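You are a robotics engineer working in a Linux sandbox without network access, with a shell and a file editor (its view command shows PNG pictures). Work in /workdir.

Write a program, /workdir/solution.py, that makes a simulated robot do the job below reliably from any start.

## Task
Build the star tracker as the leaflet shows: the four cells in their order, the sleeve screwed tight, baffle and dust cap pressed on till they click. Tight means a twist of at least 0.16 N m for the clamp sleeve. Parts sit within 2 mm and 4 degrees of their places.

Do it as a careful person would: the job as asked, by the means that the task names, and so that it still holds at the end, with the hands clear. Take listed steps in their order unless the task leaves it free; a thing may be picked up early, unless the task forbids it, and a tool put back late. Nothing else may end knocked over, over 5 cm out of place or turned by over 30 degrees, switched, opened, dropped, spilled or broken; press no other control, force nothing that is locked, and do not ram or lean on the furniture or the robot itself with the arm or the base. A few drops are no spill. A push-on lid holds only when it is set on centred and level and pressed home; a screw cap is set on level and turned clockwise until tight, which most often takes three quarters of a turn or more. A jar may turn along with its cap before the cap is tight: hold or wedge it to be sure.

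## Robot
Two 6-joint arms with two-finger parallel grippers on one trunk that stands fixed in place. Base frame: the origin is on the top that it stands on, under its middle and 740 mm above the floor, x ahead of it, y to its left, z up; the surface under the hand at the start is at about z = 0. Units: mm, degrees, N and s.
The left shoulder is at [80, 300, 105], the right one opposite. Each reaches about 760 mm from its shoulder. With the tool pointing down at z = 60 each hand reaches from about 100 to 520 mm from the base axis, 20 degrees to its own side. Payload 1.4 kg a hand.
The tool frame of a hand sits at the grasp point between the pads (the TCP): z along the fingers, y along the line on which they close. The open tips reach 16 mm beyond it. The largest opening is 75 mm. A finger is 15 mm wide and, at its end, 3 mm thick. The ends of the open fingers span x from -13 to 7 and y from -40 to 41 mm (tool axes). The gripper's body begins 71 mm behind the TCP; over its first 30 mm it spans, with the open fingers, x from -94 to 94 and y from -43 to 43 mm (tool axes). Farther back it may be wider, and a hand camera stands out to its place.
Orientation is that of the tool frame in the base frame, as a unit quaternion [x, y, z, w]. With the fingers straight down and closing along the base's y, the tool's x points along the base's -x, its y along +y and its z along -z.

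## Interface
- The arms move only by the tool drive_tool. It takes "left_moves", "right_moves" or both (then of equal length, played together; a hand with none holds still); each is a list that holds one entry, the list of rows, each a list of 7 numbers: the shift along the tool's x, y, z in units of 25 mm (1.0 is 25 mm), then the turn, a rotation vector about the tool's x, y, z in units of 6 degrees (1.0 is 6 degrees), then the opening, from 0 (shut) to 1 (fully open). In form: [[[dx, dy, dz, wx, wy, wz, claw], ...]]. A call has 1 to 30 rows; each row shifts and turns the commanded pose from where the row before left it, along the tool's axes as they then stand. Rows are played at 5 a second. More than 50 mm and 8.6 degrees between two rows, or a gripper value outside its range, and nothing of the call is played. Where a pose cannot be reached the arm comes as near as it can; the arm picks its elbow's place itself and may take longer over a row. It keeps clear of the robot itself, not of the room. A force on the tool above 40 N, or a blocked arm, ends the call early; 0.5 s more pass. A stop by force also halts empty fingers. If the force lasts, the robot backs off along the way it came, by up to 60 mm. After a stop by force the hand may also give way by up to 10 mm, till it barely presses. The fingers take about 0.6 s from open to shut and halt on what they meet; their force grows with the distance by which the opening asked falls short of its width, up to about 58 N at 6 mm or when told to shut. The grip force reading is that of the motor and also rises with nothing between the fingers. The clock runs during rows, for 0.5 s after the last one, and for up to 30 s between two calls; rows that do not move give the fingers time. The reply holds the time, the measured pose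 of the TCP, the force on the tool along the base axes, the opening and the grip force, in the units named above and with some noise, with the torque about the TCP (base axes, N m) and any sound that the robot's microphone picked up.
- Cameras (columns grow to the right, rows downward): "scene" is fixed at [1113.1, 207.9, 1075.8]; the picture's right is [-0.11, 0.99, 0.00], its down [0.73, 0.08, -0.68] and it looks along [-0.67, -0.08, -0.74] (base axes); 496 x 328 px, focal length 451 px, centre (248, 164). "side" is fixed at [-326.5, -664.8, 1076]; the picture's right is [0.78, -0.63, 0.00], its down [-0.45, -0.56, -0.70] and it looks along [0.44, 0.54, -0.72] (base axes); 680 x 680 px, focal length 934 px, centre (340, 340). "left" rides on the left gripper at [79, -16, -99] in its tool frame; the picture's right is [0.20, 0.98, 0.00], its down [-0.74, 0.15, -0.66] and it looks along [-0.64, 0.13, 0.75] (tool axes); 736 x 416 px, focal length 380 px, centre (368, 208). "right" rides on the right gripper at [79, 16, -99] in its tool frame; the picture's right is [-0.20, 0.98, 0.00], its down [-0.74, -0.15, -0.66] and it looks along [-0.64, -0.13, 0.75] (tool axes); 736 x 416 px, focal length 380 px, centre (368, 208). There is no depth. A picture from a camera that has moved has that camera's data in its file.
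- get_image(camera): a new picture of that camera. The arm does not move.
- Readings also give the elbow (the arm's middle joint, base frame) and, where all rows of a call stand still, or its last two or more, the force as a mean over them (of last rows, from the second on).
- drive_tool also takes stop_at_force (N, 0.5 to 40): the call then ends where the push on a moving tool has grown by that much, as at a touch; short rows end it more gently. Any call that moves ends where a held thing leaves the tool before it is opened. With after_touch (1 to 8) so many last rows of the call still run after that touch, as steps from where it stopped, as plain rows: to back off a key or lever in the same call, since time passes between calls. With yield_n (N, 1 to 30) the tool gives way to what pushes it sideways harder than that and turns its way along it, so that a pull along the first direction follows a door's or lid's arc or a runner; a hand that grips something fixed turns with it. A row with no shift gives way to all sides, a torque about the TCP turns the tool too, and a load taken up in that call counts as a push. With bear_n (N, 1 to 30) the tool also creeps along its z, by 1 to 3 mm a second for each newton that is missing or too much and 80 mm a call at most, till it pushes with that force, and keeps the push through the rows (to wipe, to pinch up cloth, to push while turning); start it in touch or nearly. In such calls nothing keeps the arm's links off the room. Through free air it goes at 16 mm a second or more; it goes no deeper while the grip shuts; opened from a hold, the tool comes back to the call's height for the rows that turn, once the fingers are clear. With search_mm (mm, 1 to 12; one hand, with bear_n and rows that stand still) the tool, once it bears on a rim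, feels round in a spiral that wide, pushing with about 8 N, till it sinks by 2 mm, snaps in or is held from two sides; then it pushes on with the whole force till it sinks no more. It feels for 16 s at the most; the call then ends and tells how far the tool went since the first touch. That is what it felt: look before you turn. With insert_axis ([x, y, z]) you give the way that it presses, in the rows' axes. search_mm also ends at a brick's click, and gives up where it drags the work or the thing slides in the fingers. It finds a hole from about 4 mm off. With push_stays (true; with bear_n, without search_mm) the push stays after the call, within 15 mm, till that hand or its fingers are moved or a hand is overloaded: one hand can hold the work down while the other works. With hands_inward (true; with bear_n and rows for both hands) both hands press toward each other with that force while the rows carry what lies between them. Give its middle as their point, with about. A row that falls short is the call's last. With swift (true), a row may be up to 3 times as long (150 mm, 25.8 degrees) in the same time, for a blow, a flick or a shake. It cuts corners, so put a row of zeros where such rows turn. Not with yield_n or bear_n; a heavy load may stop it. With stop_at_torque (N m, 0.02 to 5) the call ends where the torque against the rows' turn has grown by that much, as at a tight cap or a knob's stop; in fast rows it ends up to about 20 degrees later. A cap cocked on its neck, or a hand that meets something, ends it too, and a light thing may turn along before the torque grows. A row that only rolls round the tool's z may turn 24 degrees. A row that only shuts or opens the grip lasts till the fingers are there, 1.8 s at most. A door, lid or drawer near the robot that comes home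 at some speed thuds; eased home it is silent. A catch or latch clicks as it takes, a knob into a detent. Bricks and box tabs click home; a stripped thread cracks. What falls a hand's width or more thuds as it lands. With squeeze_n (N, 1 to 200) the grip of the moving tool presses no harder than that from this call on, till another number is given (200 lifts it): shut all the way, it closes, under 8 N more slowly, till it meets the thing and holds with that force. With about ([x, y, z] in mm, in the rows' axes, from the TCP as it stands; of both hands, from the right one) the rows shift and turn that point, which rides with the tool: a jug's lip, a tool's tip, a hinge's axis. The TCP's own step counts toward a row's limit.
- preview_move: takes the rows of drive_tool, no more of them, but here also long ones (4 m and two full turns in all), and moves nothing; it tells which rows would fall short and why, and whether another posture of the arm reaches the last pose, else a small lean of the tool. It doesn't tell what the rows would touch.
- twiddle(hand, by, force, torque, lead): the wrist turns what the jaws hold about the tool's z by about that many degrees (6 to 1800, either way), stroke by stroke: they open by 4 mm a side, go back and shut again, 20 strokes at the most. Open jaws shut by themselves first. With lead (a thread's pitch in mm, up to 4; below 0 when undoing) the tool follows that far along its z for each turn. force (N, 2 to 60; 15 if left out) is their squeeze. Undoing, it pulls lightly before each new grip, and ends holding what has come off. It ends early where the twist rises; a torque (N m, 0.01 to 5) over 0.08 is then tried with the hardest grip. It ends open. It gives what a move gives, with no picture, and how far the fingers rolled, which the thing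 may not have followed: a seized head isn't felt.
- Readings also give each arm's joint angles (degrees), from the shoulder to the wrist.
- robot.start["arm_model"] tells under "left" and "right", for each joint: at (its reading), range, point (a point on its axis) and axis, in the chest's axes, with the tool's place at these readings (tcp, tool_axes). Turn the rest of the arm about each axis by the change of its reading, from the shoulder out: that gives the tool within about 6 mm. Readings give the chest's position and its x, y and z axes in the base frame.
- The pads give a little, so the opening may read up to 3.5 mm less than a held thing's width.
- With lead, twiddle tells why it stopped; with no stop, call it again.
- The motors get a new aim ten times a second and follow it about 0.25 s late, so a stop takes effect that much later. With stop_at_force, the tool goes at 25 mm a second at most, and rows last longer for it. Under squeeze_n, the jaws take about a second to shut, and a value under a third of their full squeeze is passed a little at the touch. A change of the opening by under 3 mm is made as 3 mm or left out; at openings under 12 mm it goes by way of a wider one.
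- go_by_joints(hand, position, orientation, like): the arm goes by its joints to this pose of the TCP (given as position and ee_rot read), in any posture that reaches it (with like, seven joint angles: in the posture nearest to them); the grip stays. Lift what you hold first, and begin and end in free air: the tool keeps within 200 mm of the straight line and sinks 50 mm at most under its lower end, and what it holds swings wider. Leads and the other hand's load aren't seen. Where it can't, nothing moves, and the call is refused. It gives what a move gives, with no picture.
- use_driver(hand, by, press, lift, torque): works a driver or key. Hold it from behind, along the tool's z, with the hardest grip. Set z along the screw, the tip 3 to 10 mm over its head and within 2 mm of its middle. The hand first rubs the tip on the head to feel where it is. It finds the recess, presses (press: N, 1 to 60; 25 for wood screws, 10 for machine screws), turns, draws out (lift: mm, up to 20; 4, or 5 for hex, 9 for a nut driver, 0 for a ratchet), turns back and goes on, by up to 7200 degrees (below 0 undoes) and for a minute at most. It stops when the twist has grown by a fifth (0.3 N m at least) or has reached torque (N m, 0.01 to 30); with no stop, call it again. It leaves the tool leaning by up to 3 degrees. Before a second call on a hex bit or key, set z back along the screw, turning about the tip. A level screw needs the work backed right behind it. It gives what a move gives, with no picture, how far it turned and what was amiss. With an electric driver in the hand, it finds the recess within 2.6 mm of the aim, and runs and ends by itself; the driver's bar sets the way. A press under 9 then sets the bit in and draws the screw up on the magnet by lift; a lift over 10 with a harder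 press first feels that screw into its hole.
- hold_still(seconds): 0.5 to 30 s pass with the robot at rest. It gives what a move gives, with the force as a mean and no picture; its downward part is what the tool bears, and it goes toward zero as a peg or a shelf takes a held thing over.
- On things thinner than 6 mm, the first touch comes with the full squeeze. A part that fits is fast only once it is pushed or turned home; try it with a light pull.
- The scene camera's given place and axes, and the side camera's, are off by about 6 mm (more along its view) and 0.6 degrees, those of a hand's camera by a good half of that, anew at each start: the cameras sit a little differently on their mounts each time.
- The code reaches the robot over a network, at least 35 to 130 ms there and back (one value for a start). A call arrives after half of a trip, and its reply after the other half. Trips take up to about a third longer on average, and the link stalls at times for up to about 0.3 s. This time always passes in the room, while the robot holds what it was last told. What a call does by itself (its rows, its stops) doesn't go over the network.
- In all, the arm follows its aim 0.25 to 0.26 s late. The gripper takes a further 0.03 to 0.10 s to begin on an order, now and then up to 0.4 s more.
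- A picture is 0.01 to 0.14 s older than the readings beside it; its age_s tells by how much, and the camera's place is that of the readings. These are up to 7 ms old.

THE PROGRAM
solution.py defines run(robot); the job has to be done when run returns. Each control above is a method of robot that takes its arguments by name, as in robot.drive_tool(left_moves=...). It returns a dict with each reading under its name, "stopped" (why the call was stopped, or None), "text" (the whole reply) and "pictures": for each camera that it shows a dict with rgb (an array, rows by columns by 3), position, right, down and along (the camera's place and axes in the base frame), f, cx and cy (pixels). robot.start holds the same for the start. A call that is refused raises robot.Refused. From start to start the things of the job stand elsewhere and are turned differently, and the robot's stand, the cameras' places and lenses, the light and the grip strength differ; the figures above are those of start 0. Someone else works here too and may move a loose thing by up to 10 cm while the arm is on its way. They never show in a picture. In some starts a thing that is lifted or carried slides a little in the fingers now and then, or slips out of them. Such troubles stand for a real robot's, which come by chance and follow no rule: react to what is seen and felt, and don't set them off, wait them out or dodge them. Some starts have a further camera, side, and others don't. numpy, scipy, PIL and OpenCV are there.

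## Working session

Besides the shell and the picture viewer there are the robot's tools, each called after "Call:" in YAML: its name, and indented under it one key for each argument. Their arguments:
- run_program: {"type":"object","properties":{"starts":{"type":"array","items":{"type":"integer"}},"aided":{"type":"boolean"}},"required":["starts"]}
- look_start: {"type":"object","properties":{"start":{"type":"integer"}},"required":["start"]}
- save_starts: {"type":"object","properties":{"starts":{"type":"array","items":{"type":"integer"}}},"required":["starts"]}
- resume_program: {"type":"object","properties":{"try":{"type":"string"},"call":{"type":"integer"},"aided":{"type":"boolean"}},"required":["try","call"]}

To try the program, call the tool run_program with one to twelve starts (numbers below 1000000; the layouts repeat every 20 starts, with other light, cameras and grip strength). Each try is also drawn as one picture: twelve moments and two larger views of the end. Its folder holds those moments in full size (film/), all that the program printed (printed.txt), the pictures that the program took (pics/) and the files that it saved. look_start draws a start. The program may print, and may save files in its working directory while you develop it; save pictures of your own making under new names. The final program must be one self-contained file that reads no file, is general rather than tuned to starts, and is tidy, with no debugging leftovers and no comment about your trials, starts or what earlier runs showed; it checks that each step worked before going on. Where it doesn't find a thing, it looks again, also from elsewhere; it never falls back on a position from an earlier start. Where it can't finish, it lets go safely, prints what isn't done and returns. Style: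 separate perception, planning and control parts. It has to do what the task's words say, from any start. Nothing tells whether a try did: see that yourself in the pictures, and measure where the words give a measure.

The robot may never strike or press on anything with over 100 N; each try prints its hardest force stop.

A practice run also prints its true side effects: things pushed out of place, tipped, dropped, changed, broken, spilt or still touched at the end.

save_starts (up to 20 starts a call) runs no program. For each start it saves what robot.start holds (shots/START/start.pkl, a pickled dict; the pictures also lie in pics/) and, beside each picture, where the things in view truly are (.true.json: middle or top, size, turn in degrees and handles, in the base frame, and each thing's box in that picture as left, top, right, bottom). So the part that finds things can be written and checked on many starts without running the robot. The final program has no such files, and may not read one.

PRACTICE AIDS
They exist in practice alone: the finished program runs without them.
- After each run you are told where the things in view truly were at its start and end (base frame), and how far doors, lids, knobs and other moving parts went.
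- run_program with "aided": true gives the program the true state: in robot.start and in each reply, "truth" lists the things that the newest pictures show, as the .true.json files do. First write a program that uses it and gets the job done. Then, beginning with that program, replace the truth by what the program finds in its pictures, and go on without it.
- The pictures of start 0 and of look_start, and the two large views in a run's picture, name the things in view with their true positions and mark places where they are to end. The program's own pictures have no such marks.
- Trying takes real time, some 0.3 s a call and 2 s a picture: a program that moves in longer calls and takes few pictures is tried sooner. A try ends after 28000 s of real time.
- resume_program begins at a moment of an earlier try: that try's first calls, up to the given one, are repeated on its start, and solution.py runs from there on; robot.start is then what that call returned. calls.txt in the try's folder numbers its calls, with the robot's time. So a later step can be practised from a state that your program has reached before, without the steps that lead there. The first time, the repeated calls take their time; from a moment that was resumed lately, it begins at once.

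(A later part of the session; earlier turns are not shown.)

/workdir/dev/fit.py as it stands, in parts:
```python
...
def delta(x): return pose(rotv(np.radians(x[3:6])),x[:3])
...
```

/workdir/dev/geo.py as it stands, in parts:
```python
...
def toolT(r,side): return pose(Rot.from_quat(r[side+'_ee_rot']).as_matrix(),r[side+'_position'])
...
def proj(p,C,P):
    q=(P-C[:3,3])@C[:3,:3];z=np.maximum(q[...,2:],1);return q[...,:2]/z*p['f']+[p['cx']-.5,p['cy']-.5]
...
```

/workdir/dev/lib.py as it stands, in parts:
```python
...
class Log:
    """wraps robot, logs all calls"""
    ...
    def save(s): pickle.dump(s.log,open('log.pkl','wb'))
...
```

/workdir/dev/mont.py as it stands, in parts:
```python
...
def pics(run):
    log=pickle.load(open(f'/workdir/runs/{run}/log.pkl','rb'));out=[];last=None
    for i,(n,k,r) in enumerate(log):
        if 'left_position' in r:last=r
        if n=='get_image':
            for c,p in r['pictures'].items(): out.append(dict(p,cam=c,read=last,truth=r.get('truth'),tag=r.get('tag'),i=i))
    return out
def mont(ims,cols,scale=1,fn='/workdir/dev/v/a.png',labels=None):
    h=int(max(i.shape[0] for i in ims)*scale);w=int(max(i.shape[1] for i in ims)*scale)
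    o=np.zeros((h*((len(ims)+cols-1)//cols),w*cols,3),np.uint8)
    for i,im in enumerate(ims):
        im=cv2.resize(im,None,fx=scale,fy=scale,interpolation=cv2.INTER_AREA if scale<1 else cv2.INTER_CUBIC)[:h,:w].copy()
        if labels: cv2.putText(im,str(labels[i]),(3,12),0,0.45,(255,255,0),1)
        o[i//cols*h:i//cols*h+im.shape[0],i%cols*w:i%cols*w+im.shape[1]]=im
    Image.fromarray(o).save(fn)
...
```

View /workdir/dev/v/a.png

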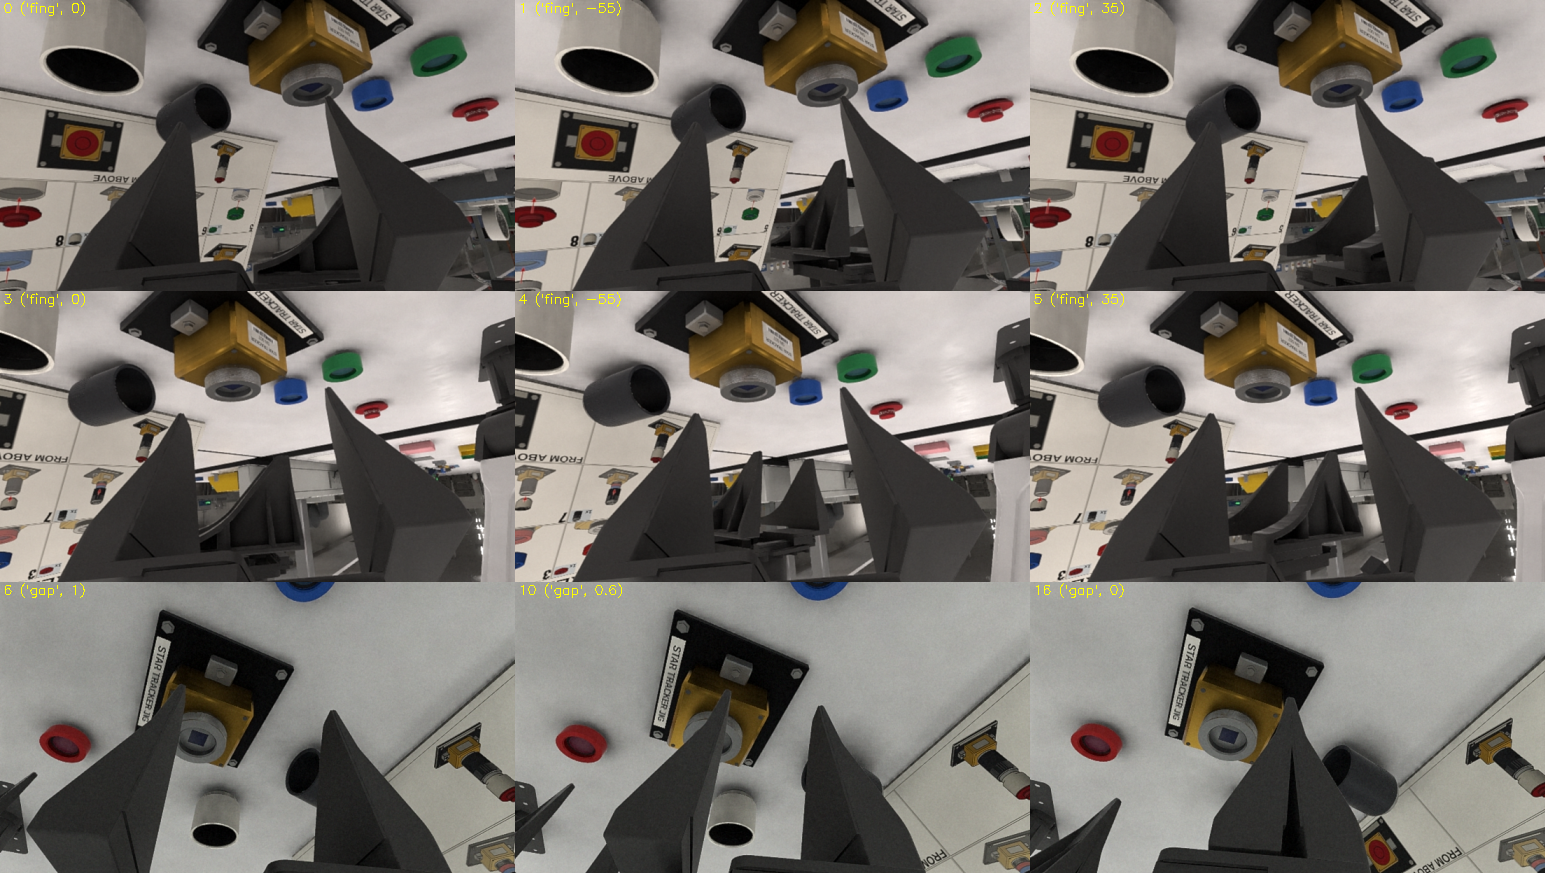

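```bash
cd /workdir; cat > dev/t8.py <<'E'
import sys;sys.path.insert(0,'dev')
from ba import *
P=pics('005_start8');cal=pickle.load(open('dev/cal8.pkl','rb'));st=pickle.load(open('shots/8/start.pkl','rb'))
K={s:Kin(st['arm_model'][s]) for s in cal}
def true(side,r):
    x,X=cal[side];q,_=K[side].ik(toolT(r,side),np.array(r[side+'_joint angles'])[J],False);T=K[side].fk(q+x[:6]);return T,T@delta(x[6:])@X
ims=[]
for i,ax,off in[(3,'x',-38),(4,'y',0),(5,'x',-38)]:
    p=P[i];T,_=true('left',p['read']);_,C=true('right',p['read']);print(ap(inv(T),C[:3,3]))
    u,v=np.meshgrid(np.arange(-100,100,.4),np.arange(-110,30,.4))
    Q=np.stack([u,u*0+off,v],-1) if ax=='x' else np.stack([u*0,u,v],-1)
    uv=proj(p,C,ap(T,Q)).astype(np.float32);o=cv2.remap(gam(p['rgb']),uv[...,0],uv[...,1],cv2.INTER_CUBIC);o[::25,::3]=(0,255,0);o[::3,::25]=(0,255,0);o[275,::2]=o[::2,250]=(255,0,0);ims.append(o)
for i in (6,10,16): ims.append(cv2.resize((255*np.clip(P[i]['rgb']/130.,0,1)**.8).astype(np.uint8)[100:416,{6:20,10:120,16:150}[i]:][:,:451],(500,350)))
mont(ims,3)
print([(p['cam'],p['read'][p['cam']+'_finger_gap']) for p in P[6:]])
E
python3 dev/t8.py
```

```text
[ -57.05133346 -278.63582241  -26.72183065]
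[ 200.14384345 -203.7923866   -33.95491275]
[-201.16427375 -208.7780914   -34.06348166]
[('left', 74.9), ('right', 74.9), ('left', 60.1), ('right', 60.1), ('left', 44.9), ('right', 44.9), ('left', 30.0), ('right', 30.0), ('left', 14.8), ('right', 14.8), ('left', 0.0), ('right', 0.0)]
```

View /workdir/dev/v/a.png

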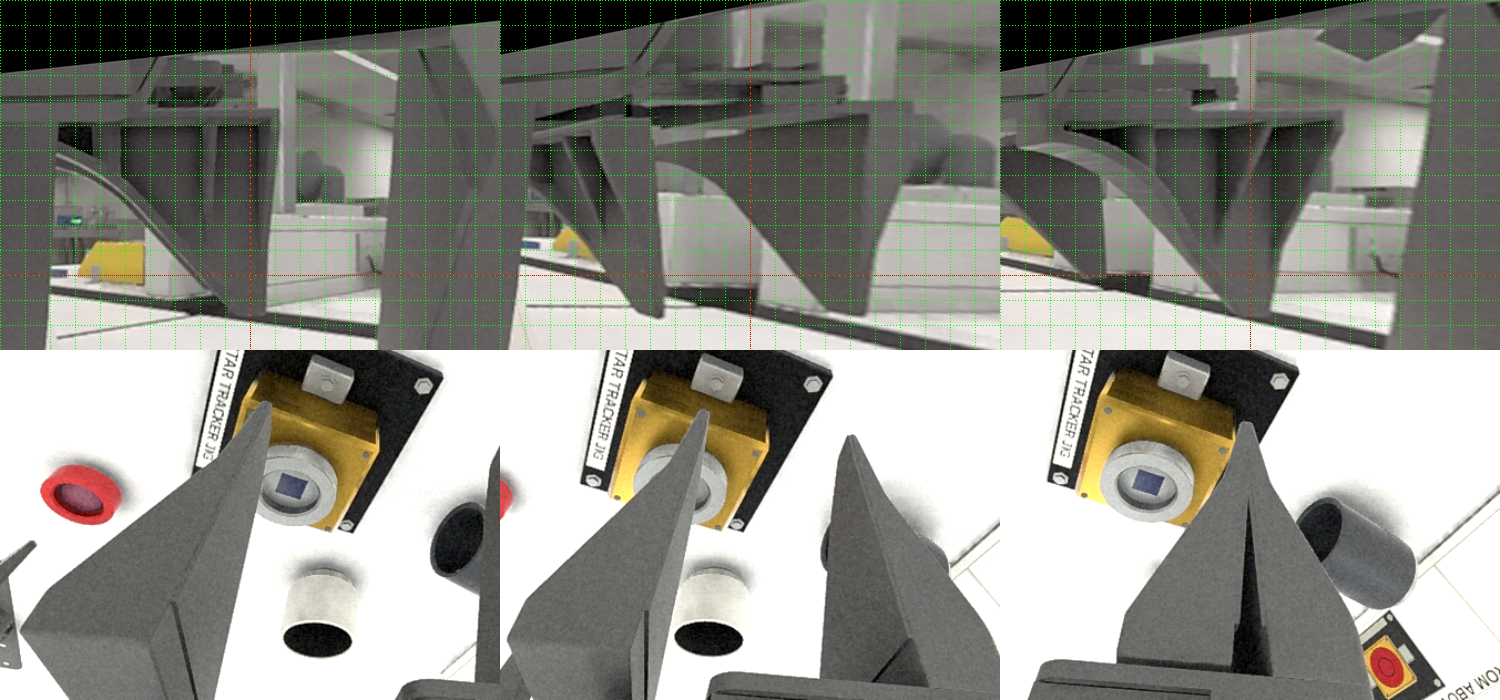

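```bash
cd /workdir; mkdir -p src
cat > src/p0_head.py <<'E'
"""Builds the star tracker on its jig.

The file has five parts: geometry and arm model, models of the things, perception, planning,
and control with the task on top. Lengths are in mm, angles in degrees, forces in N.
"""
import cv2
import numpy as np
from scipy.spatial.transform import Rotation

inv = np.linalg.inv
norm = np.linalg.norm


class Trouble(Exception):
    """A step did not work; the caller may look again and repeat it."""


# ======================================================================================
# Geometry and arm model
# ======================================================================================

UP = np.array([0.0, 0.0, 1.0])
TOOL_DOWN = np.diag([-1.0, 1.0, -1.0])


def turn(axis, degrees):
    """Rotation about the axis 0, 1 or 2; takes arrays of angles too."""
    a = np.radians(np.asarray(degrees, float))
    i, j = (axis + 1) % 3, (axis + 2) % 3
    R = np.zeros(a.shape + (3, 3))
    R[..., axis, axis] = 1
    R[..., i, i] = R[..., j, j] = np.cos(a)
    R[..., j, i] = np.sin(a)
    R[..., i, j] = -np.sin(a)
    return R


def pose(R=np.eye(3), p=(0, 0, 0)):
    R, p = np.asarray(R, float), np.asarray(p, float)
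    T = np.zeros(np.broadcast_shapes(R.shape[:-2], p.shape[:-1]) + (4, 4))
    T[..., :3, :3], T[..., :3, 3], T[..., 3, 3] = R, p, 1
    return T


def apply(T, points):
    return points @ T[:3, :3].T + T[:3, 3]


def shifted(T, by):
    return pose(T[..., :3, :3], T[..., :3, 3] + by)


def from_twist(x):
    """Pose from a shift and a rotation vector."""
    return pose(Rotation.from_rotvec(np.array(x[3:], float), degrees=True).as_matrix(), x[:3])


def to_twist(T):
    turned = Rotation.from_matrix(T[..., :3, :3]).as_rotvec(degrees=True)
    return np.concatenate([T[..., :3, 3], turned], -1)


def between(A, B, step=10.0):
    """Poses along the straight line from A to B, without A."""
    x = to_twist(inv(A) @ B)
    n = int(max(1, np.ceil(norm(x[:3]) / step), np.ceil(norm(x[3:]) * 3 / step)))
    return np.array([A @ from_twist(x * i / n) for i in range(1, n + 1)])


def tool_pose(p, heading, tilt=0.0):
    """Fingers down, closing level; a positive tilt points them toward the heading."""
    return pose(turn(2, heading) @ turn(1, -np.asarray(tilt, float)) @ TOOL_DOWN, p)


def bearing(v):
    return np.degrees(np.arctan2(v[..., 1], v[..., 0]))


def angle_between(a, b):
    return np.degrees(np.arctan2(norm(np.cross(a, b)), np.dot(a, b)))


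def upright_turn(axis, to=UP):
    """The least rotation that brings the axis onto `to`."""
    w = np.cross(axis, to)
    return from_twist(np.r_[0, 0, 0, w / max(norm(w), 1e-9) * angle_between(axis, to)])[:3, :3]


class Kinematics:
    """One arm. Its joints are: bearing, shoulder, elbow, wrist pitch, wrist yaw and roll."""

    LIMITS = np.array([[-145, 145], [-88, 118], [2, 175], [-88, 88], [-88, 88], [-118, 118]], float)

    def __init__(self, model, chest):
        point = np.array(model["point"]) + chest
        at = model["at"]
        self.foot = np.r_[point[0, :2], 0.0]
        self.shoulder = np.array([norm(point[1, :2] - point[0, :2]), 0, point[1, 2]])
        self.upper = norm(point[3] - point[1])
        fore = point[4] - point[3]
        self.fore = norm(fore)
        self.fore_bend = angle_between(fore, UP) - at[1] - at[3]
        yaw_axis = np.array(model["axis"][5])
        self.wrist = norm(np.cross(point[4] - point[5], yaw_axis))
        self.hand = norm(np.cross(np.array(model["tcp"]) + chest - point[5], yaw_axis))

    def chain(self, q):
        """The places of shoulder, elbow, pitch joint and yaw joint, and the tool's pose."""
        q = np.asarray(q, float)
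        plane = turn(2, q[..., 0])
        pitch = q[..., 1] + q[..., 2] + q[..., 3]
        places = [self.foot + plane @ self.shoulder]
        for length, lean in ((self.upper, q[..., 1]),
                             (self.fore, q[..., 1] + q[..., 2] + self.fore_bend),
                             (self.wrist, pitch)):
            places.append(places[-1] + length * (plane @ turn(1, lean))[..., 2])
        R = plane @ turn(1, pitch - 180) @ turn(0, q[..., 4]) @ TOOL_DOWN @ turn(2, q[..., 5])
        return places, pose(R, places[-1] + self.hand * R[..., 2])

    def forward(self, q):
        return self.chain(q)[1]

    def inverse(self, T):
        """Joints for tool poses, whatever their limits; NaN where out of reach."""
        centre = T[..., :3, 3] - self.hand * T[..., :3, 2] - self.foot
        azimuth = bearing(centre)
        R = turn(2, -azimuth) @ T[..., :3, :3]
        yaw = np.degrees(np.arcsin(np.clip(R[..., 1, 2], -1, 1)))
        pitch = np.degrees(np.arctan2(R[..., 0, 2], R[..., 2, 2])) % 360
        rest = np.swapaxes(turn(1, pitch - 180) @ turn(0, yaw) @ TOOL_DOWN, -1, -2) @ R
        out = norm(centre[..., :2], axis=-1) - self.shoulder[0] - self.wrist * np.sin(np.radians(pitch))
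        high = centre[..., 2] - self.shoulder[2] - self.wrist * np.cos(np.radians(pitch))
        with np.errstate(invalid="ignore"):
            bend = np.arccos((out ** 2 + high ** 2 - self.upper ** 2 - self.fore ** 2)
                             / (2 * self.upper * self.fore))
        lean = np.degrees(np.arctan2(out, high) - np.arctan2(self.fore * np.sin(bend),
                                                             self.upper + self.fore * np.cos(bend)))
        elbow = np.degrees(bend) - self.fore_bend
        return np.stack([azimuth, lean, elbow, pitch - lean - elbow, yaw, bearing(rest[..., 0])], -1)

    def jacobian(self, q):
        """Shift (mm) and turn (degrees) of the tool in the base frame for a degree of each joint."""
        T, moved = self.forward(q), self.forward(q + 0.01 * np.eye(6))
        return to_twist(pose(moved[:, :3, :3] @ T[:3, :3].T, moved[:, :3, 3] - T[:3, 3])).T / 0.01

    def margin(self, q):
        """Degrees left to the nearest end of a joint; very low where out of reach."""
        left = np.minimum(q - self.LIMITS[:, 0], self.LIMITS[:, 1] - q).min(-1)
        return np.nan_to_num(left, nan=-999.0)
E
cat > dev/proto.py <<'E'
import sys,pickle;sys.path[:0]=['/workdir/dev','/workdir/src']
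from p0_head import *
from lib import Log
np.set_printoptions(suppress=True,linewidth=170,precision=1)
ST=pickle.load(open('/workdir/shots/8/start.pkl','rb'));CAL=pickle.load(open('/workdir/dev/cal8.pkl','rb'))
FR=np.array([.4,1.2,1.1,1.3,1.15,.85])
class Arm:
    def __init__(s,R,side):
        s.R=R;s.side=side;s.kin=Kinematics(ST['arm_model'][side],np.array([0,0,105.]));sg=1 if side=='left' else -1
        s.off=CAL[side][0][:6]*[-sg,1,1,1,sg,-sg];s.X=from_twist(CAL[side][0][6:])@CAL[side][1]
        s.cmd=s.q();s.lag={1:FR.copy(),-1:-FR.copy()};s.claw=1.
    def q(s): r=s.R.last;return s.kin.inverse(pose(Rotation.from_quat(r[s.side+'_ee_rot']).as_matrix(),r[s.side+'_position']))
    def T(s): return s.kin.forward(s.q()+s.off)
    def send(s,qs,**k):
        rows=[]
        for q in qs:
            d=to_twist(inv(s.kin.forward(s.cmd))@s.kin.forward(q));n=int(max(1,np.ceil(norm(d[:3])/40),np.ceil(norm(d[3:])/7.5)));q0=s.cmd
            for i in range(1,n+1):
                c=q0+(q-q0)*i/n;d=to_twist(inv(s.kin.forward(s.cmd))@s.kin.forward(c));rows.append([*map(float,d[:3]/25),*map(float,d[3:]/6),float(s.claw)]);s.cmd=c
        for i in range(0,len(rows),30):
            r=s.R.drive_tool(**{s.side+'_moves':[rows[i:i+30]]},**k)
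            if r['stopped']:print('STOP',r['stopped'],s.R.tag)
            if 'sound' in r['text'] or 'click' in r['text']:print([l for l in r['text'].split('\n') if 'sound' in l or 'click' in l])
        return r
    def follow(s,qs,learn=True,rest=2,**k):
        at=s.q();lag=s.cmd-at;sg=np.zeros(6);out=[];tol=np.array([.06,.08,.08,.12,.15,.3])
        for q in qs:
            mv=np.abs(q-at)>tol;sg=np.where(mv,np.sign(q-at),sg);at=np.where(mv,q,at);lag=np.where(sg>0,s.lag[1],np.where(sg<0,s.lag[-1],lag));out.append(at+lag)
        if s.kin.margin(np.array(out)).min()<0: print('LIMIT',s.R.tag,np.array(out)[s.kin.margin(np.array(out)).argmin()])
        r=s.send(out+[out[-1]]*rest,**k)
        if learn:
            for d in(1,-1): s.lag[d]=np.where(sg==d,np.clip(s.lag[d]+.8*(s.cmd-s.q()-s.lag[d]),d*FR-1.5,d*FR+1.5),s.lag[d])
        return r
    def joint(s,T,**k): return s.follow([s.kin.inverse(T)-s.off],**k)
    def line(s,T,step=10,**k): return s.follow(s.kin.inverse(between(s.T(),T,step))-s.off,**k)
    def settle(s,T,n=4,tol=.6):
        for i in range(n):
            e=to_twist(inv(T)@s.T())
            if norm(e[:3])<tol and norm(e[3:])<.5:break
            s.joint(T)
        return to_twist(inv(T)@s.T())
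    def grip(s,c,**k): s.claw=c;s.send([s.cmd],**k);return s.send([s.cmd]*2)
    def pic(s,tag=None):
        if tag is not None:s.R.tag=tag
        return s.R.get_image(camera=s.side)['pictures'][s.side]
    def az(s,p): return float(bearing(np.array(p,float)-s.kin.foot))
    def park(s): s.joint(tool_pose(s.kin.foot+[200,0,160],0))
    def state(s,name=None):
        r=s.R.last;o=f"{s.R.tag} {s.side} p{s.T()[:3,3]} F{r[s.side+'_ft_force']} M{r[s.side+'_moment']} gap {r[s.side+'_finger_gap']} gf {r[s.side+'_gripper_force']}"
        if name: t=truth(s.R,name);o+=f" | {t['centre']} tilt {t['tilt']} yaw {t['yaw']} z{t['foot_top_z']}"
        print(o)
def truth(R,name): return [t for t in R.log[-1][2]['truth'] if name in t['name']][0]
E
cat > solution.py <<'E'
import sys;sys.path.insert(0,'/workdir/dev')
from proto import *
def run(robot):
    R=Log(robot)
    try:
        L=Arm(R,'left');Q=Arm(R,'right');B=np.array([280,20,0.])
        L.park();Q.park()
        top=62
        for name,h,A,O in[('filter',17,Q,L),('thick',25,L,Q),('aperture',16,L,Q),('thin',20,L,Q)]:
            c=np.array(truth(R,name)['centre'][:2]+[0.]);az=A.az(c)+(25 if name=='aperture' else 0);zt=h+5 if h<20 else h+2
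            A.joint(tool_pose(c+[0,0,150],az,5));A.line(tool_pose(c+[0,0,zt+35],az,5),25);e=A.settle(tool_pose(c+[0,0,zt+35],az,5));A.pic(name+' above')
            A.line(tool_pose(c+[0,0,zt],az,5));e2=A.settle(tool_pose(c+[0,0,zt],az,5),2);print(e,e2)
            A.grip(0,squeeze_n=25);A.pic(name+' held');A.state(name);G=inv(A.T())@pose(p=c)
            A.line(shifted(A.T(),[0,0,120]),20);A.pic();A.state(name)
            if name in('filter','thick'):
                A.joint(tool_pose([300,-120*np.sign(O.kin.foot[1]),190],A.az([300,0,0]),40 if A is Q else 20))
                p=np.array([210,40*np.sign(O.kin.foot[1]),150]);O.joint(tool_pose(p+[0,0,30],O.az(p),38));O.pic(name+' shown');O.park()
            az=A.az(B)
            G0=tool_pose(B+[0,0,top-6+zt],az,5)
            A.joint(shifted(G0,[0,0,25]) if name=='thin' else shifted(G0,[0,0,45]));A.line(shifted(G0,[0,0,10]));print(A.settle(shifted(G0,[0,0,10])));A.pic(name+' hover');A.state(name)
            for dz in(5,0,-3): A.line(shifted(G0,[0,0,dz]),3,learn=False);A.state(name)
            A.pic(name+' down');A.state(name)
            A.grip(.8);A.line(shifted(G0,[0,0,30]));A.pic(name+' left');A.state(name);A.claw=1;A.park()
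            top+=h-6
    finally: R.save()
E
```

```text
(no output)
```

Call:
run_program:
  starts: [8]
  aided: true

```text
start 8: the program crashed; ended at 49 s after 37 calls; force stops 0; side effects: none; picture: runs/006_start8/film.png
truly, at the start (base frame, mm): filter cell middle [157.0, -86.0, 9.0], turned -26.0 degrees; thick lens cell middle [305.0, 164.0, 13.0], turned 146.0 degrees; aperture cell middle [67.0, 104.0, 8.0], turned 106.0 degrees; thin lens cell middle [227.0, 153.0, 10.0], turned 166.0 degrees; clamp sleeve middle [437.0, -13.0, 28.0], turned 167.0 degrees; light baffle middle [342.0, -121.0, 28.0], turned -145.0 degrees; dust cap middle [254.0, 371.0, 12.0], turned -12.0 degrees; leaflet middle [608.0, -14.0, 133.0], turned -91.0 degrees
truly, at the end (base frame, mm): filter cell middle [280.0, 20.0, 66.0], turned -37.0 degrees; thick lens cell middle [305.0, 164.0, 13.0], turned 146.0 degrees; aperture cell middle [67.0, 104.0, 8.0], turned 106.0 degrees; thin lens cell middle [227.0, 153.0, 10.0], turned 166.0 degrees; clamp sleeve middle [437.0, -13.0, 28.0], turned 167.0 degrees; light baffle middle [342.0, -121.0, 28.0], turned -145.0 degrees; dust cap middle [254.0, 371.0, 12.0], turned -12.0 degrees; leaflet middle [608.0, -14.0, 133.0], turned -91.0 degrees
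5.6 -90.8 131.3] F[0.7, -2.3, -2.3] M[0.09, 0.02, 0.05] gap 44.1 gf 21.2 | [154.0, -88.0, 120.0] tilt 2 yaw -27.0 z[110.0, 129.0]
[ 0.2 -1.2 -0.2  0.2  0.1  0.3]
filter hover right p[280.9  19.1  88.2] F[-3.2, -4.6, -2.6] M[0.09, 0.03, 0.07] gap 44.1 gf 21.5 | [282.0, 20.0, 76.0] tilt 0 yaw -37.0 z[67.0, 85.0]
filter hover right p[280.4  21.2  85.3] F[0.6, 0.8, 1.4] M[-0.1, 0.02, 0.06] gap 44.1 gf 21.3 | [283.0, 21.0, 73.0] tilt 1 yaw -37.0 z[65.0, 82.0]
filter hover right p[278.2  20.4  78.8] F[1.2, 1.0, 5.0] M[-0.09, -0.01, 0.02] gap 44.1 gf 20.9 | [280.0, 20.0, 67.0] tilt 0 yaw -37.0 z[58.0, 76.0]
filter hover right p[279.5  19.8  78.8] F[0.4, 1.5, 6.7] M[-0.08, -0.02, -0.03] gap 44.1 gf 20.7 | [280.0, 20.0, 67.0] tilt 0 yaw -37.0 z[58.0, 76.0]
filter down right p[279.5  19.8  78.8] F[0.4, 1.5, 6.7] M[-0.08, -0.02, -0.03] gap 44.1 gf 20.7 | [280.0, 20.0, 67.0] tilt 0 yaw -37.0 z[58.0, 76.0]
filter left right p[281.4  19.2 109. ] F[-2.0, -3.2, -2.5] M[0.12, 0.0, -0.03] gap 60.1 gf 0.0 | [280.0, 20.0, 66.0] tilt 0 yaw -37.0 z[57.0, 74.0]
LIMIT filter left [ -2.  -15.4 109.3  88.7   3.1  -0.3]
Traceback (most recent call last):
  File "solution.py", line 23, in run
    A.grip(.8);A.line(shifted(G0,[0,0,30]));A.pic(name+' left');A.state(name);A.claw=1;A.park()
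                                                                                       ~~~~~~^^
  File "/workdir/dev/proto.py", line 47, in park
    def park(s): s.joint(tool_pose(s.kin.foot+[200,0,160],0))
                 ~~~~~~~^^^^^^^^^^^^^^^^^^^^^^^^^^^^^^^^^^^^^
  File "/workdir/dev/proto.py", line 34, in joint
    def joint(s,T,**k): return s.follow([s.kin.inverse(T)-s.off],**k)
                               ~~~~~~~~^^^^^^^^^^^^^^^^^^^^^^^^^^^^^^
  File "/workdir/dev/proto.py", line 30, in follow
    r=s.send(out+[out[-1]]*rest,**k)
  File "/workdir/dev/proto.py", line 21, in send
    r=s.R.drive_tool(**{s.side+'_moves':[rows[i:i+30]]},**k)
  File "/workdir/dev/lib.py", line 16, in g
    r=f(**k);r['tag']=s.tag;s.log.append((n,k,r))
Refused: row 1 steps farther than a row can; nothing moved
```

```bash
cd /workdir; python3 - <<'E'
s=open('dev/proto.py').read()
old=s[s.index("        for q in qs:\n            d=to_twist"):s.index("        for i in range(0,len(rows),30)")]
new='''        for q in qs:
            for n in range(1,400):
                Ts=s.kin.forward(np.linspace(s.cmd,q,n+1));d=to_twist(inv(Ts[:-1])@Ts[1:])
                if norm(d[:,:3],axis=1).max()<42 and norm(d[:,3:],axis=1).max()<8:break
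            rows+=[[*map(float,x[:3]/25),*map(float,x[3:]/6),float(s.claw)] for x in d];s.cmd=q
'''
s=s.replace(old,new).replace("[200,0,160],0))","[200,0,165],0,8))")
open('dev/proto.py','w').write(s)
s=open('solution.py').read().replace("top-6","top-5").replace("top+=h-6","top+=h-5").replace("150],az,5","150],az,8").replace("az,5)","az,8)").replace("def run(robot):","def run(robot):\n    sys.stdout=open('out.txt','w',buffering=1)")
open('solution.py','w').write(s)
E
```

```text
(no output)
```

Call:
run_program:
  starts: [8]
  aided: true

```text
start 8: the program ran to its end; ended at 177 s after 134 calls; force stops 0; side effects: none; picture: runs/007_start8/film.png
truly, at the start (base frame, mm): filter cell middle [157.0, -86.0, 9.0], turned -26.0 degrees; thick lens cell middle [305.0, 164.0, 13.0], turned 146.0 degrees; aperture cell middle [67.0, 104.0, 8.0], turned 106.0 degrees; thin lens cell middle [227.0, 153.0, 10.0], turned 166.0 degrees; clamp sleeve middle [437.0, -13.0, 28.0], turned 167.0 degrees; light baffle middle [342.0, -121.0, 28.0], turned -145.0 degrees; dust cap middle [254.0, 371.0, 12.0], turned -12.0 degrees; leaflet middle [608.0, -14.0, 133.0], turned -91.0 degrees
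truly, at the end (base frame, mm): filter cell middle [291.0, 28.0, 71.0], turned -33.0 degrees; thick lens cell middle [324.0, 103.0, 16.0], turned 140.0 degrees; aperture cell middle [195.0, -65.0, 8.0], turned -20.0 degrees; thin lens cell middle [175.0, 23.0, 10.0], turned -175.0 degrees; clamp sleeve middle [437.0, -13.0, 28.0], turned 167.0 degrees; light baffle middle [342.0, -121.0, 28.0], turned -145.0 degrees; dust cap middle [254.0, 371.0, 12.0], turned -12.0 degrees
```

```bash
cd /workdir; sed 's/ M\[[^]]*\]//' runs/007_start8/out.txt | cut -c1-150 | sed -n 1,24p; python3 dev/mont.py 007 "range(12)" 4 0.55
```

```text
[-1.3  2.8 -0.2 -0.2 -0.2 -0.4] [ 1.9  0.   1.1  0.   0.3 -0. ]
filter held right p[156.5 -88.   20.6] F[1.3, 3.8, 0.1] gap 44.1 gf 21.6 | [156.0, -85.0, 9.0] tilt 0 yaw -27.0 z[0.0, 17.0]
filter held right p[157.3 -89.6 137.4] F[-2.4, -2.9, -2.5] gap 44.1 gf 21.2 | [156.0, -87.0, 126.0] tilt 1 yaw -27.0 z[117.0, 135.0]
[ 0.5 -1.4  0.3  0.1  0.2  0.1]
filter hover right p[280.8  18.8  88.6] F[-4.1, -3.8, -2.6] gap 44.1 gf 22.8 | [281.0, 19.0, 76.0] tilt 1 yaw -42.0 z[67.0, 84.0]
filter hover right p[281.4  22.5  87.1] F[1.1, 1.1, 1.8] gap 44.1 gf 22.7 | [283.0, 21.0, 74.0] tilt 1 yaw -42.0 z[65.0, 83.0]
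filter hover right p[281.6  22.9  83.3] F[1.7, 2.4, 5.9] gap 44.1 gf 23.2 | [283.0, 22.0, 71.0] tilt 1 yaw -42.0 z[61.0, 80.0]
filter hover right p[282.6  22.4  83. ] F[2.1, 3.6, 8.5] gap 44.1 gf 22.4 | [283.0, 22.0, 70.0] tilt 1 yaw -42.0 z[61.0, 80.0]
filter down right p[282.6  22.4  83. ] F[2.1, 3.6, 8.5] gap 44.1 gf 22.4 | [283.0, 22.0, 70.0] tilt 1 yaw -42.0 z[61.0, 80.0]
filter left right p[280.2  18.3 111.2] F[-0.5, -1.6, -2.5] gap 60.1 gf 0.0 | [282.0, 21.0, 69.0] tilt 9 yaw -42.0 z[56.0, 81.0]
[ 0.5 -0.1 -0.8  0.   0.3 -0.2] [-0.1 -0.3  0.3 -0.1 -0.1  0.1]
thick held left p[305.5 163.6  27.2] F[-0.3, -0.2, -0.6] gap 44.1 gf 22.0 | [304.0, 163.0, 13.0] tilt 0 yaw 146.0 z[0.0, 25.0]
thick held left p[304.2 165.1 145.1] F[-3.2, 2.0, -3.1] gap 44.1 gf 22.2 | [302.0, 164.0, 131.0] tilt 0 yaw 146.0 z[118.0, 144.0]
STOP stopped in row 6 (left hand): the held thing left the tool; the commanded pose is now the measured one thick held
[ 0.8 -0.2  0.7  0.   0.1 -0. ]
thick hover left p[279.4  20.4 105.2] F[4.4, -4.6, 2.3] gap 0.0 gf 22.6 | [324.0, 103.0, 16.0] tilt 20 yaw 140.0 z[-6.0, 39.0]
thick hover left p[278.9  20.4  98.6] F[0.8, 0.3, 1.4] gap 0.0 gf 22.5 | [324.0, 103.0, 16.0] tilt 20 yaw 140.0 z[-6.0, 39.0]
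thick hover left p[282.   23.4  94.7] F[1.0, -1.0, 1.7] gap 0.0 gf 22.9 | [324.0, 103.0, 16.0] tilt 20 yaw 140.0 z[-6.0, 39.0]
thick hover left p[278.7  21.8  89.8] F[1.3, 0.4, 1.4] gap 0.0 gf 22.5 | [324.0, 103.0, 16.0] tilt 20 yaw 140.0 z[-6.0, 39.0]
thick down left p[278.7  21.8  89.8] F[1.3, 0.4, 1.4] gap 0.0 gf 22.5 | [324.0, 103.0, 16.0] tilt 20 yaw 140.0 z[-6.0, 39.0]
thick left left p[279.6  23.4 125.5] F[-1.2, 0.4, -2.7] gap 60.1 gf 0.1 | [324.0, 103.0, 16.0] tilt 20 yaw 140.0 z[-6.0, 39.0]
[ 3.7  0.8  1.   0.1  0.8 -1. ] [ 4.4  0.6 -0.1 -0.1  1.  -0.9]
aperture held left p[ 65.8 106.4  21.2] F[-0.8, 2.3, -0.7] gap 44.1 gf 21.8 | [69.0, 105.0, 8.0] tilt 1 yaw 107.0 z[0.0, 17.0]
aperture held left p[ 69.2 106.2 139.1] F[-1.4, 4.2, -4.0] gap 44.1 gf 22.5 | [71.0, 104.0, 126.0] tilt 1 yaw 107.0 z[117.0, 135.0]
```

View /workdir/dev/v/a.png

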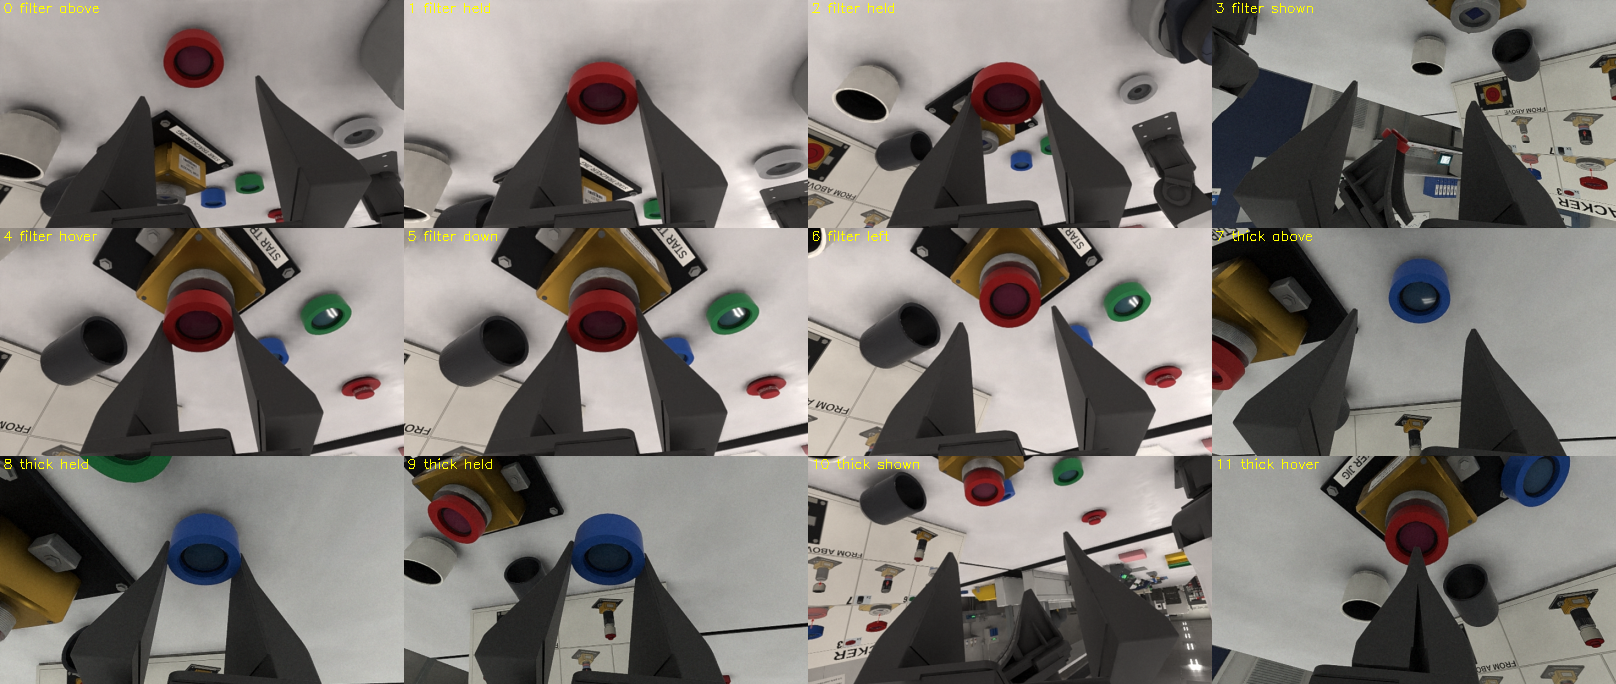

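```bash
cd /workdir
python3 - <<'E'
s=open('dev/proto.py').read()
a=s.index("    def q(s)");b=s.index("    def T(s)")
s=s[:a]+'''    def q(s):
        r=s.R.last;T=pose(Rotation.from_quat(r[s.side+'_ee_rot']).as_matrix(),r[s.side+'_position']);sg=1 if s.side=='left' else -1
        q=(np.array(r[s.side+'_joint angles'])[[0,1,3,4,5,6]]-[0,0,0,0,90,0])*[-sg,1,1,1,sg,-sg];F=s.kin.forward(q)
        e=to_twist(pose(T[:3,:3]@F[:3,:3].T,T[:3,3]-F[:3,3]));w=1/np.array([.1,.1,.1,.12,.12,.12])
        return q+np.linalg.lstsq(np.vstack([s.kin.jacobian(q)*w[:,None],np.eye(6)/.07]),np.r_[e*w,np.zeros(6)],rcond=None)[0]
'''+s[b:]
s=s.replace("s.claw=1.\n","s.claw=1.;s.dir=np.zeros(6)\n",1)
s=s.replace("if r['stopped']:print('STOP',r['stopped'],s.R.tag)","if r['stopped']:print('STOP',r['stopped'],s.R.tag);s.cmd=s.q();s.dir[:]=0;return r")
a=s.index("    def follow");b=s.index("    def joint")
s=s[:a]+'''    def learn(s,q0,sg):
        q=s.q();s.dir=np.where(sg!=0,sg,s.dir)
        for d in(1,-1): s.lag[d]=np.where((sg==d)&((q-q0)*d>.2),np.clip(s.cmd-q,d*FR-1.5,d*FR+1.5),s.lag[d])
    def follow(s,qs,learn=True,rest=2,**k):
        q0=at=s.q();lag=s.cmd-at;sg=np.zeros(6);out=[];tol=.2
        for q in qs:
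            mv=np.abs(q-at)>tol;sg=np.where(mv,np.sign(q-at),sg);at=np.where(mv,q,at);lag=np.where(sg>0,s.lag[1],np.where(sg<0,s.lag[-1],lag));out.append(at+lag)
        if s.kin.margin(np.array(out)).min()<0: print('LIMIT',s.R.tag,np.array(out)[s.kin.margin(np.array(out)).argmin()])
        r=s.send(out+[out[-1]]*rest,**k)
        if learn and not r['stopped']: s.learn(q0,sg)
        else: s.dir=np.where(sg!=0,sg,s.dir)
        return r
    def nudge(s,dq,learn=True):
        q0=s.q();sg=np.sign(dq);lag=np.where(sg>0,s.lag[1],s.lag[-1]);now=s.cmd-q0
        c=np.where(sg==0,s.cmd,np.where(sg==s.dir,s.cmd+dq,q0+dq+now+.9*(lag-now)))
        r=s.send([c]*3)
        if learn and not r['stopped']: s.learn(q0,sg)
        else: s.dir=np.where(sg!=0,sg,s.dir)
    def err(s,T,G=np.eye(4)):
        A=s.T()@G;B=T@G;return to_twist(pose(B[:3,:3]@A[:3,:3].T,B[:3,3]-A[:3,3]))
    def fine(s,T,tol=(.5,.5,1.2,1.,1.,3),n=8,G=np.eye(4),dbg=False):
        w=1/np.array(tol)
        for i in range(n):
            e=s.err(T,G)*w
            if dbg:print('   e',e/w,s.dir)
            if max(norm(e[:2]),abs(e[2]),norm(e[3:5]),abs(e[5]))<1:break
            Jm=s.kin.jacobian(s.q()+s.off);Jm[:3]+=np.cross(np.radians(Jm[3:].T),s.T()[:3,:3]@G[:3,3]).T;Jm*=w[:,None];best=None
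            for m in range(1,64):
                u=np.array([m>>j&1 for j in range(6)],bool);dq=np.zeros(6);dq[u]=np.linalg.lstsq(Jm[:,u],e,rcond=None)[0]
                sig=np.where(np.sign(dq)==s.dir,.08,.16)*u;c=norm(e-Jm@dq)**2+((sig*norm(Jm,axis=0))**2).sum()
                if best is None or c<best[0]:best=(c,dq)
            if dbg:print('      dq',best[1].round(2).tolist())
            s.nudge(best[1])
        return i,s.err(T,G)
    def lower(s,mm):
        dq=np.zeros(6);dq[1]=-mm/s.kin.jacobian(s.q())[2,1];s.nudge(dq,False)
'''+s[b:]
open('dev/proto.py','w').write(s)
E
cat > solution.py <<'E'
import sys;sys.path.insert(0,'/workdir/dev')
from proto import *
def run(robot):
    sys.stdout=open('out.txt','w',buffering=1)
    R=Log(robot)
    try:
        L=Arm(R,'left');Q=Arm(R,'right');B=np.array([280,20,0.])
        L.park();Q.park()
        top=62
        for name,h,A,O in[('filter',17,Q,L),('thick',25,L,Q),('aperture',16,L,Q),('thin',20,L,Q)]:
          for tr in range(2):
            c=np.array(truth(R,name)['centre'][:2]+[0.]);az=A.az(c)+(45 if name=='aperture' else 0);zt=h+5 if h<20 else h+2;A.claw=1
            A.joint(tool_pose(c+[0,0,120],az,8));A.line(tool_pose(c+[0,0,zt+35],az,8),25);A.pic(name+' above')
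            A.line(tool_pose(c+[0,0,zt],az,8));print(A.fine(tool_pose(c+[0,0,zt],az,8),(1.2,1.2,1.5,1.5,1.5,4)))
            A.grip(0,squeeze_n=40);A.state(name)
            A.line(shifted(A.T(),[0,0,top+15]),20);A.pic(name+' held');G=inv(A.T())@pose(p=np.array(truth(R,name)['centre'])-[0,0,h/2])
            az=A.az(B);G0=tool_pose(B,az,8);G0=shifted(G0,B+[0,0,top-5]-(G0@G)[:3,3])
            A.joint(shifted(G0,[0,0,22]))
            if R.last[A.side+'_finger_gap']<30: A.park();continue
            A.line(shifted(G0,[0,0,8]));print(A.fine(shifted(G0,[0,0,8]),G=G,dbg=name=='filter'));A.pic(name+' hover');A.state(name)
            for dz in(4,4,4): A.lower(dz);A.state(name)
            A.pic(name+' down')
            A.grip(.8);A.line(shifted(G0,[0,0,30]));A.pic(name+' left');A.state(name);A.claw=1;A.park()
            top+=h-5
            break
    finally: R.save()
E
```

```text
(no output)
```

Call:
run_program:
  starts: [8]
  aided: true

```text
start 8: the program ran to its end; ended at 182 s after 137 calls; force stops 2, the hardest at 50 N; side effects: none; picture: runs/008_start8/film.png
truly, at the start (base frame, mm): filter cell middle [157.0, -86.0, 9.0], turned -26.0 degrees; thick lens cell middle [305.0, 164.0, 13.0], turned 146.0 degrees; aperture cell middle [67.0, 104.0, 8.0], turned 106.0 degrees; thin lens cell middle [227.0, 153.0, 10.0], turned 166.0 degrees; clamp sleeve middle [437.0, -13.0, 28.0], turned 167.0 degrees; light baffle middle [342.0, -121.0, 28.0], turned -145.0 degrees; dust cap middle [254.0, 371.0, 12.0], turned -12.0 degrees; leaflet middle [608.0, -14.0, 133.0], turned -91.0 degrees
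truly, at the end (base frame, mm): filter cell middle [133.0, -137.0, 9.0], turned -66.0 degrees; thick lens cell middle [257.0, -64.0, 18.0], turned -175.0 degrees; aperture cell middle [275.0, 152.0, 8.0], turned -59.0 degrees; thin lens cell middle [153.0, 180.0, 10.0], turned 97.0 degrees; clamp sleeve middle [437.0, -13.0, 28.0], turned 167.0 degrees; light baffle middle [342.0, -121.0, 28.0], turned -145.0 degrees; dust cap middle [254.0, 371.0, 12.0], turned -12.0 degrees; leaflet middle [608.0, -14.0, 133.0], turned -91.0 degrees
```

```bash
cd /workdir; sed 's/ M\[[^]]*\]//; s/array//; s/ gap.*|//' runs/008_start8/out.txt | cut -c1-150
```

```text
STOP stopped in row 3 (right hand): the force on the tool passed its limit at 40 N (the readings are from after the stop); the commanded pose is now t
(2, ([ 0.6, -0.4, -0.5,  0.4, -0.4, -0. ]))
filter above right p[156.5 -85.7  22.5] F[0.7, 3.8, 1.5] [155.0, -85.0, 9.0] tilt 0 yaw -26.0 z[0.0, 17.0]
   e [-4.6 14.7 -9.1  1.3 -2.3  1.4] [ 1.  1.  1. -1. -1.  1.]
      dq [2.46, 0.0, 2.23, -4.39, -1.12, 0.9]
   e [ 3.  -1.8 -1.4 -0.3 -1.  -0.9] [ 1.  1.  1. -1. -1.  1.]
      dq [0.0, 0.19, 0.0, -0.09, -1.08, 0.67]
   e [ 0.8 -1.6 -0.4 -0.1 -0.3 -0.6] [ 1.  1.  1. -1. -1.  1.]
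      dq [0.0, 0.0, 0.15, 0.0, -0.48, 0.46]
   e [ 0.1 -0.8 -0.1  0.1 -0.1 -0.1] [ 1.  1.  1. -1. -1.  1.]
      dq [0.0, 0.0, 0.1, 0.0, -0.17, 0.09]
   e [ 0.5 -0.2  0.6  0.2 -0.2 -0.1] [ 1.  1.  1. -1. -1.  1.]
      dq [0.0, 0.0, 0.0, 0.0, -0.16, 0.37]
   e [ 0.4 -0.1  1.2  0.3 -0.1  0.2] [ 1.  1.  1. -1. -1.  1.]
(5, ([ 0.4, -0.1,  1.2,  0.3, -0.1,  0.2]))
filter hover right p[282.   19.   86.8] F[-0.6, -0.6, 4.2] [284.0, 17.0, 71.0] tilt 1 yaw -37.0 z[62.0, 80.0]
filter hover right p[282.2  19.1  86.5] F[-0.7, -1.4, 5.0] [284.0, 17.0, 71.0] tilt 1 yaw -37.0 z[62.0, 80.0]
filter hover right p[282.2  19.1  86.4] F[-2.0, -1.8, 7.2] [284.0, 17.0, 71.0] tilt 1 yaw -37.0 z[62.0, 80.0]
filter hover right p[282.2  19.2  86.1] F[-2.2, -2.6, 8.0] [284.0, 17.0, 71.0] tilt 1 yaw -37.0 z[62.0, 80.0]
filter left right p[275.5  14.1 105.2] F[0.8, 1.3, -2.3] [282.0, 18.0, 69.0] tilt 9 yaw -38.0 z[57.0, 81.0]
(7, ([-0.8, -0.2, -0.2,  1.1,  1.4,  1. ]))
thick above left p[305.7 164.3  27.1] F[3.3, -2.2, 0.9] [305.0, 164.0, 13.0] tilt 0 yaw 146.0 z[0.0, 25.0]
(7, ([ 1. ,  0.6,  0.2,  1.2,  1.1, -0. ]))
thick hover left p[280.5  17.8 105.7] F[2.7, -3.6, 0.9] [279.0, 20.0, 89.0] tilt 1 yaw 124.0 z[76.0, 101.0]
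thick hover left p[282.6  18.3  97.1] F[-3.9, 3.8, 2.4] [280.0, 20.0, 82.0] tilt 0 yaw 124.0 z[69.0, 94.0]
thick hover left p[282.7  18.2  96.9] F[-3.4, 4.2, 3.6] [280.0, 20.0, 82.0] tilt 0 yaw 124.0 z[69.0, 94.0]
thick hover left p[282.9  17.9  96.8] F[-4.6, 5.2, 6.3] [280.0, 20.0, 82.0] tilt 1 yaw 124.0 z[69.0, 94.0]
thick left left p[282.9  15.9 124.5] F[-0.1, 1.7, -1.5] [280.0, 20.0, 82.0] tilt 0 yaw 124.0 z[69.0, 94.0]
(7, ([-3. , -1. ,  4.3, -0.1,  1.1, -1. ]))
aperture above left p[ 67.8 105.4  17. ] F[7.6, 1.3, 24.8] [69.0, 107.0, 8.0] tilt 0 yaw 106.0 z[0.0, 16.0]
(7, ([-13.2, -21.6,   3.9,  -6. ,   3.2,  -0.5]))
aperture hover left p[292.8  40.3 114.3] F[-2.0, 4.4, -2.4] [293.0, 42.0, 105.0] tilt 6 yaw 94.0 z[93.0, 116.0]
aperture hover left p[293.3  40.8 110. ] F[-2.0, 3.1, -1.6] [293.0, 42.0, 100.0] tilt 7 yaw 94.0 z[89.0, 112.0]
aperture hover left p[293.3  40.8 106.8] F[-2.3, 3.9, -2.0] [293.0, 42.0, 97.0] tilt 7 yaw 94.0 z[86.0, 109.0]
aperture hover left p[293.7  40.9 103.2] F[-2.2, 3.4, -1.6] [293.0, 43.0, 94.0] tilt 8 yaw 94.0 z[82.0, 105.0]
aperture left left p[292.2  47.2 136.7] F[-0.7, -0.4, -2.2] [275.0, 152.0, 8.0] tilt 180 yaw -59.0 z[0.0, 16.0]
(7, ([ -2.6, -18.4,   3.4,  -5.1,   1.7,  -0.6]))
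thin above left p[234.2 177.2  19.2] F[-2.4, -0.1, -1.7] [153.0, 180.0, 10.0] tilt 0 yaw 97.0 z[0.0, 20.0]
LIMIT thin held [-45.1  36.9  23.9 109.6  -5.2  10.8]
STOP stopped in row 5 (left hand): the force on the tool passed its limit at 50 N (the readings are from after the stop); the commanded pose is now th
(7, ([-33.2,  52.7,  -0.1,   8.6,  -4.2,  -2.9]))
thin above left p[184.6 136.5  18.1] F[1.7, -2.4, 0.3] [153.0, 180.0, 10.0] tilt 0 yaw 97.0 z[0.0, 20.0]
```

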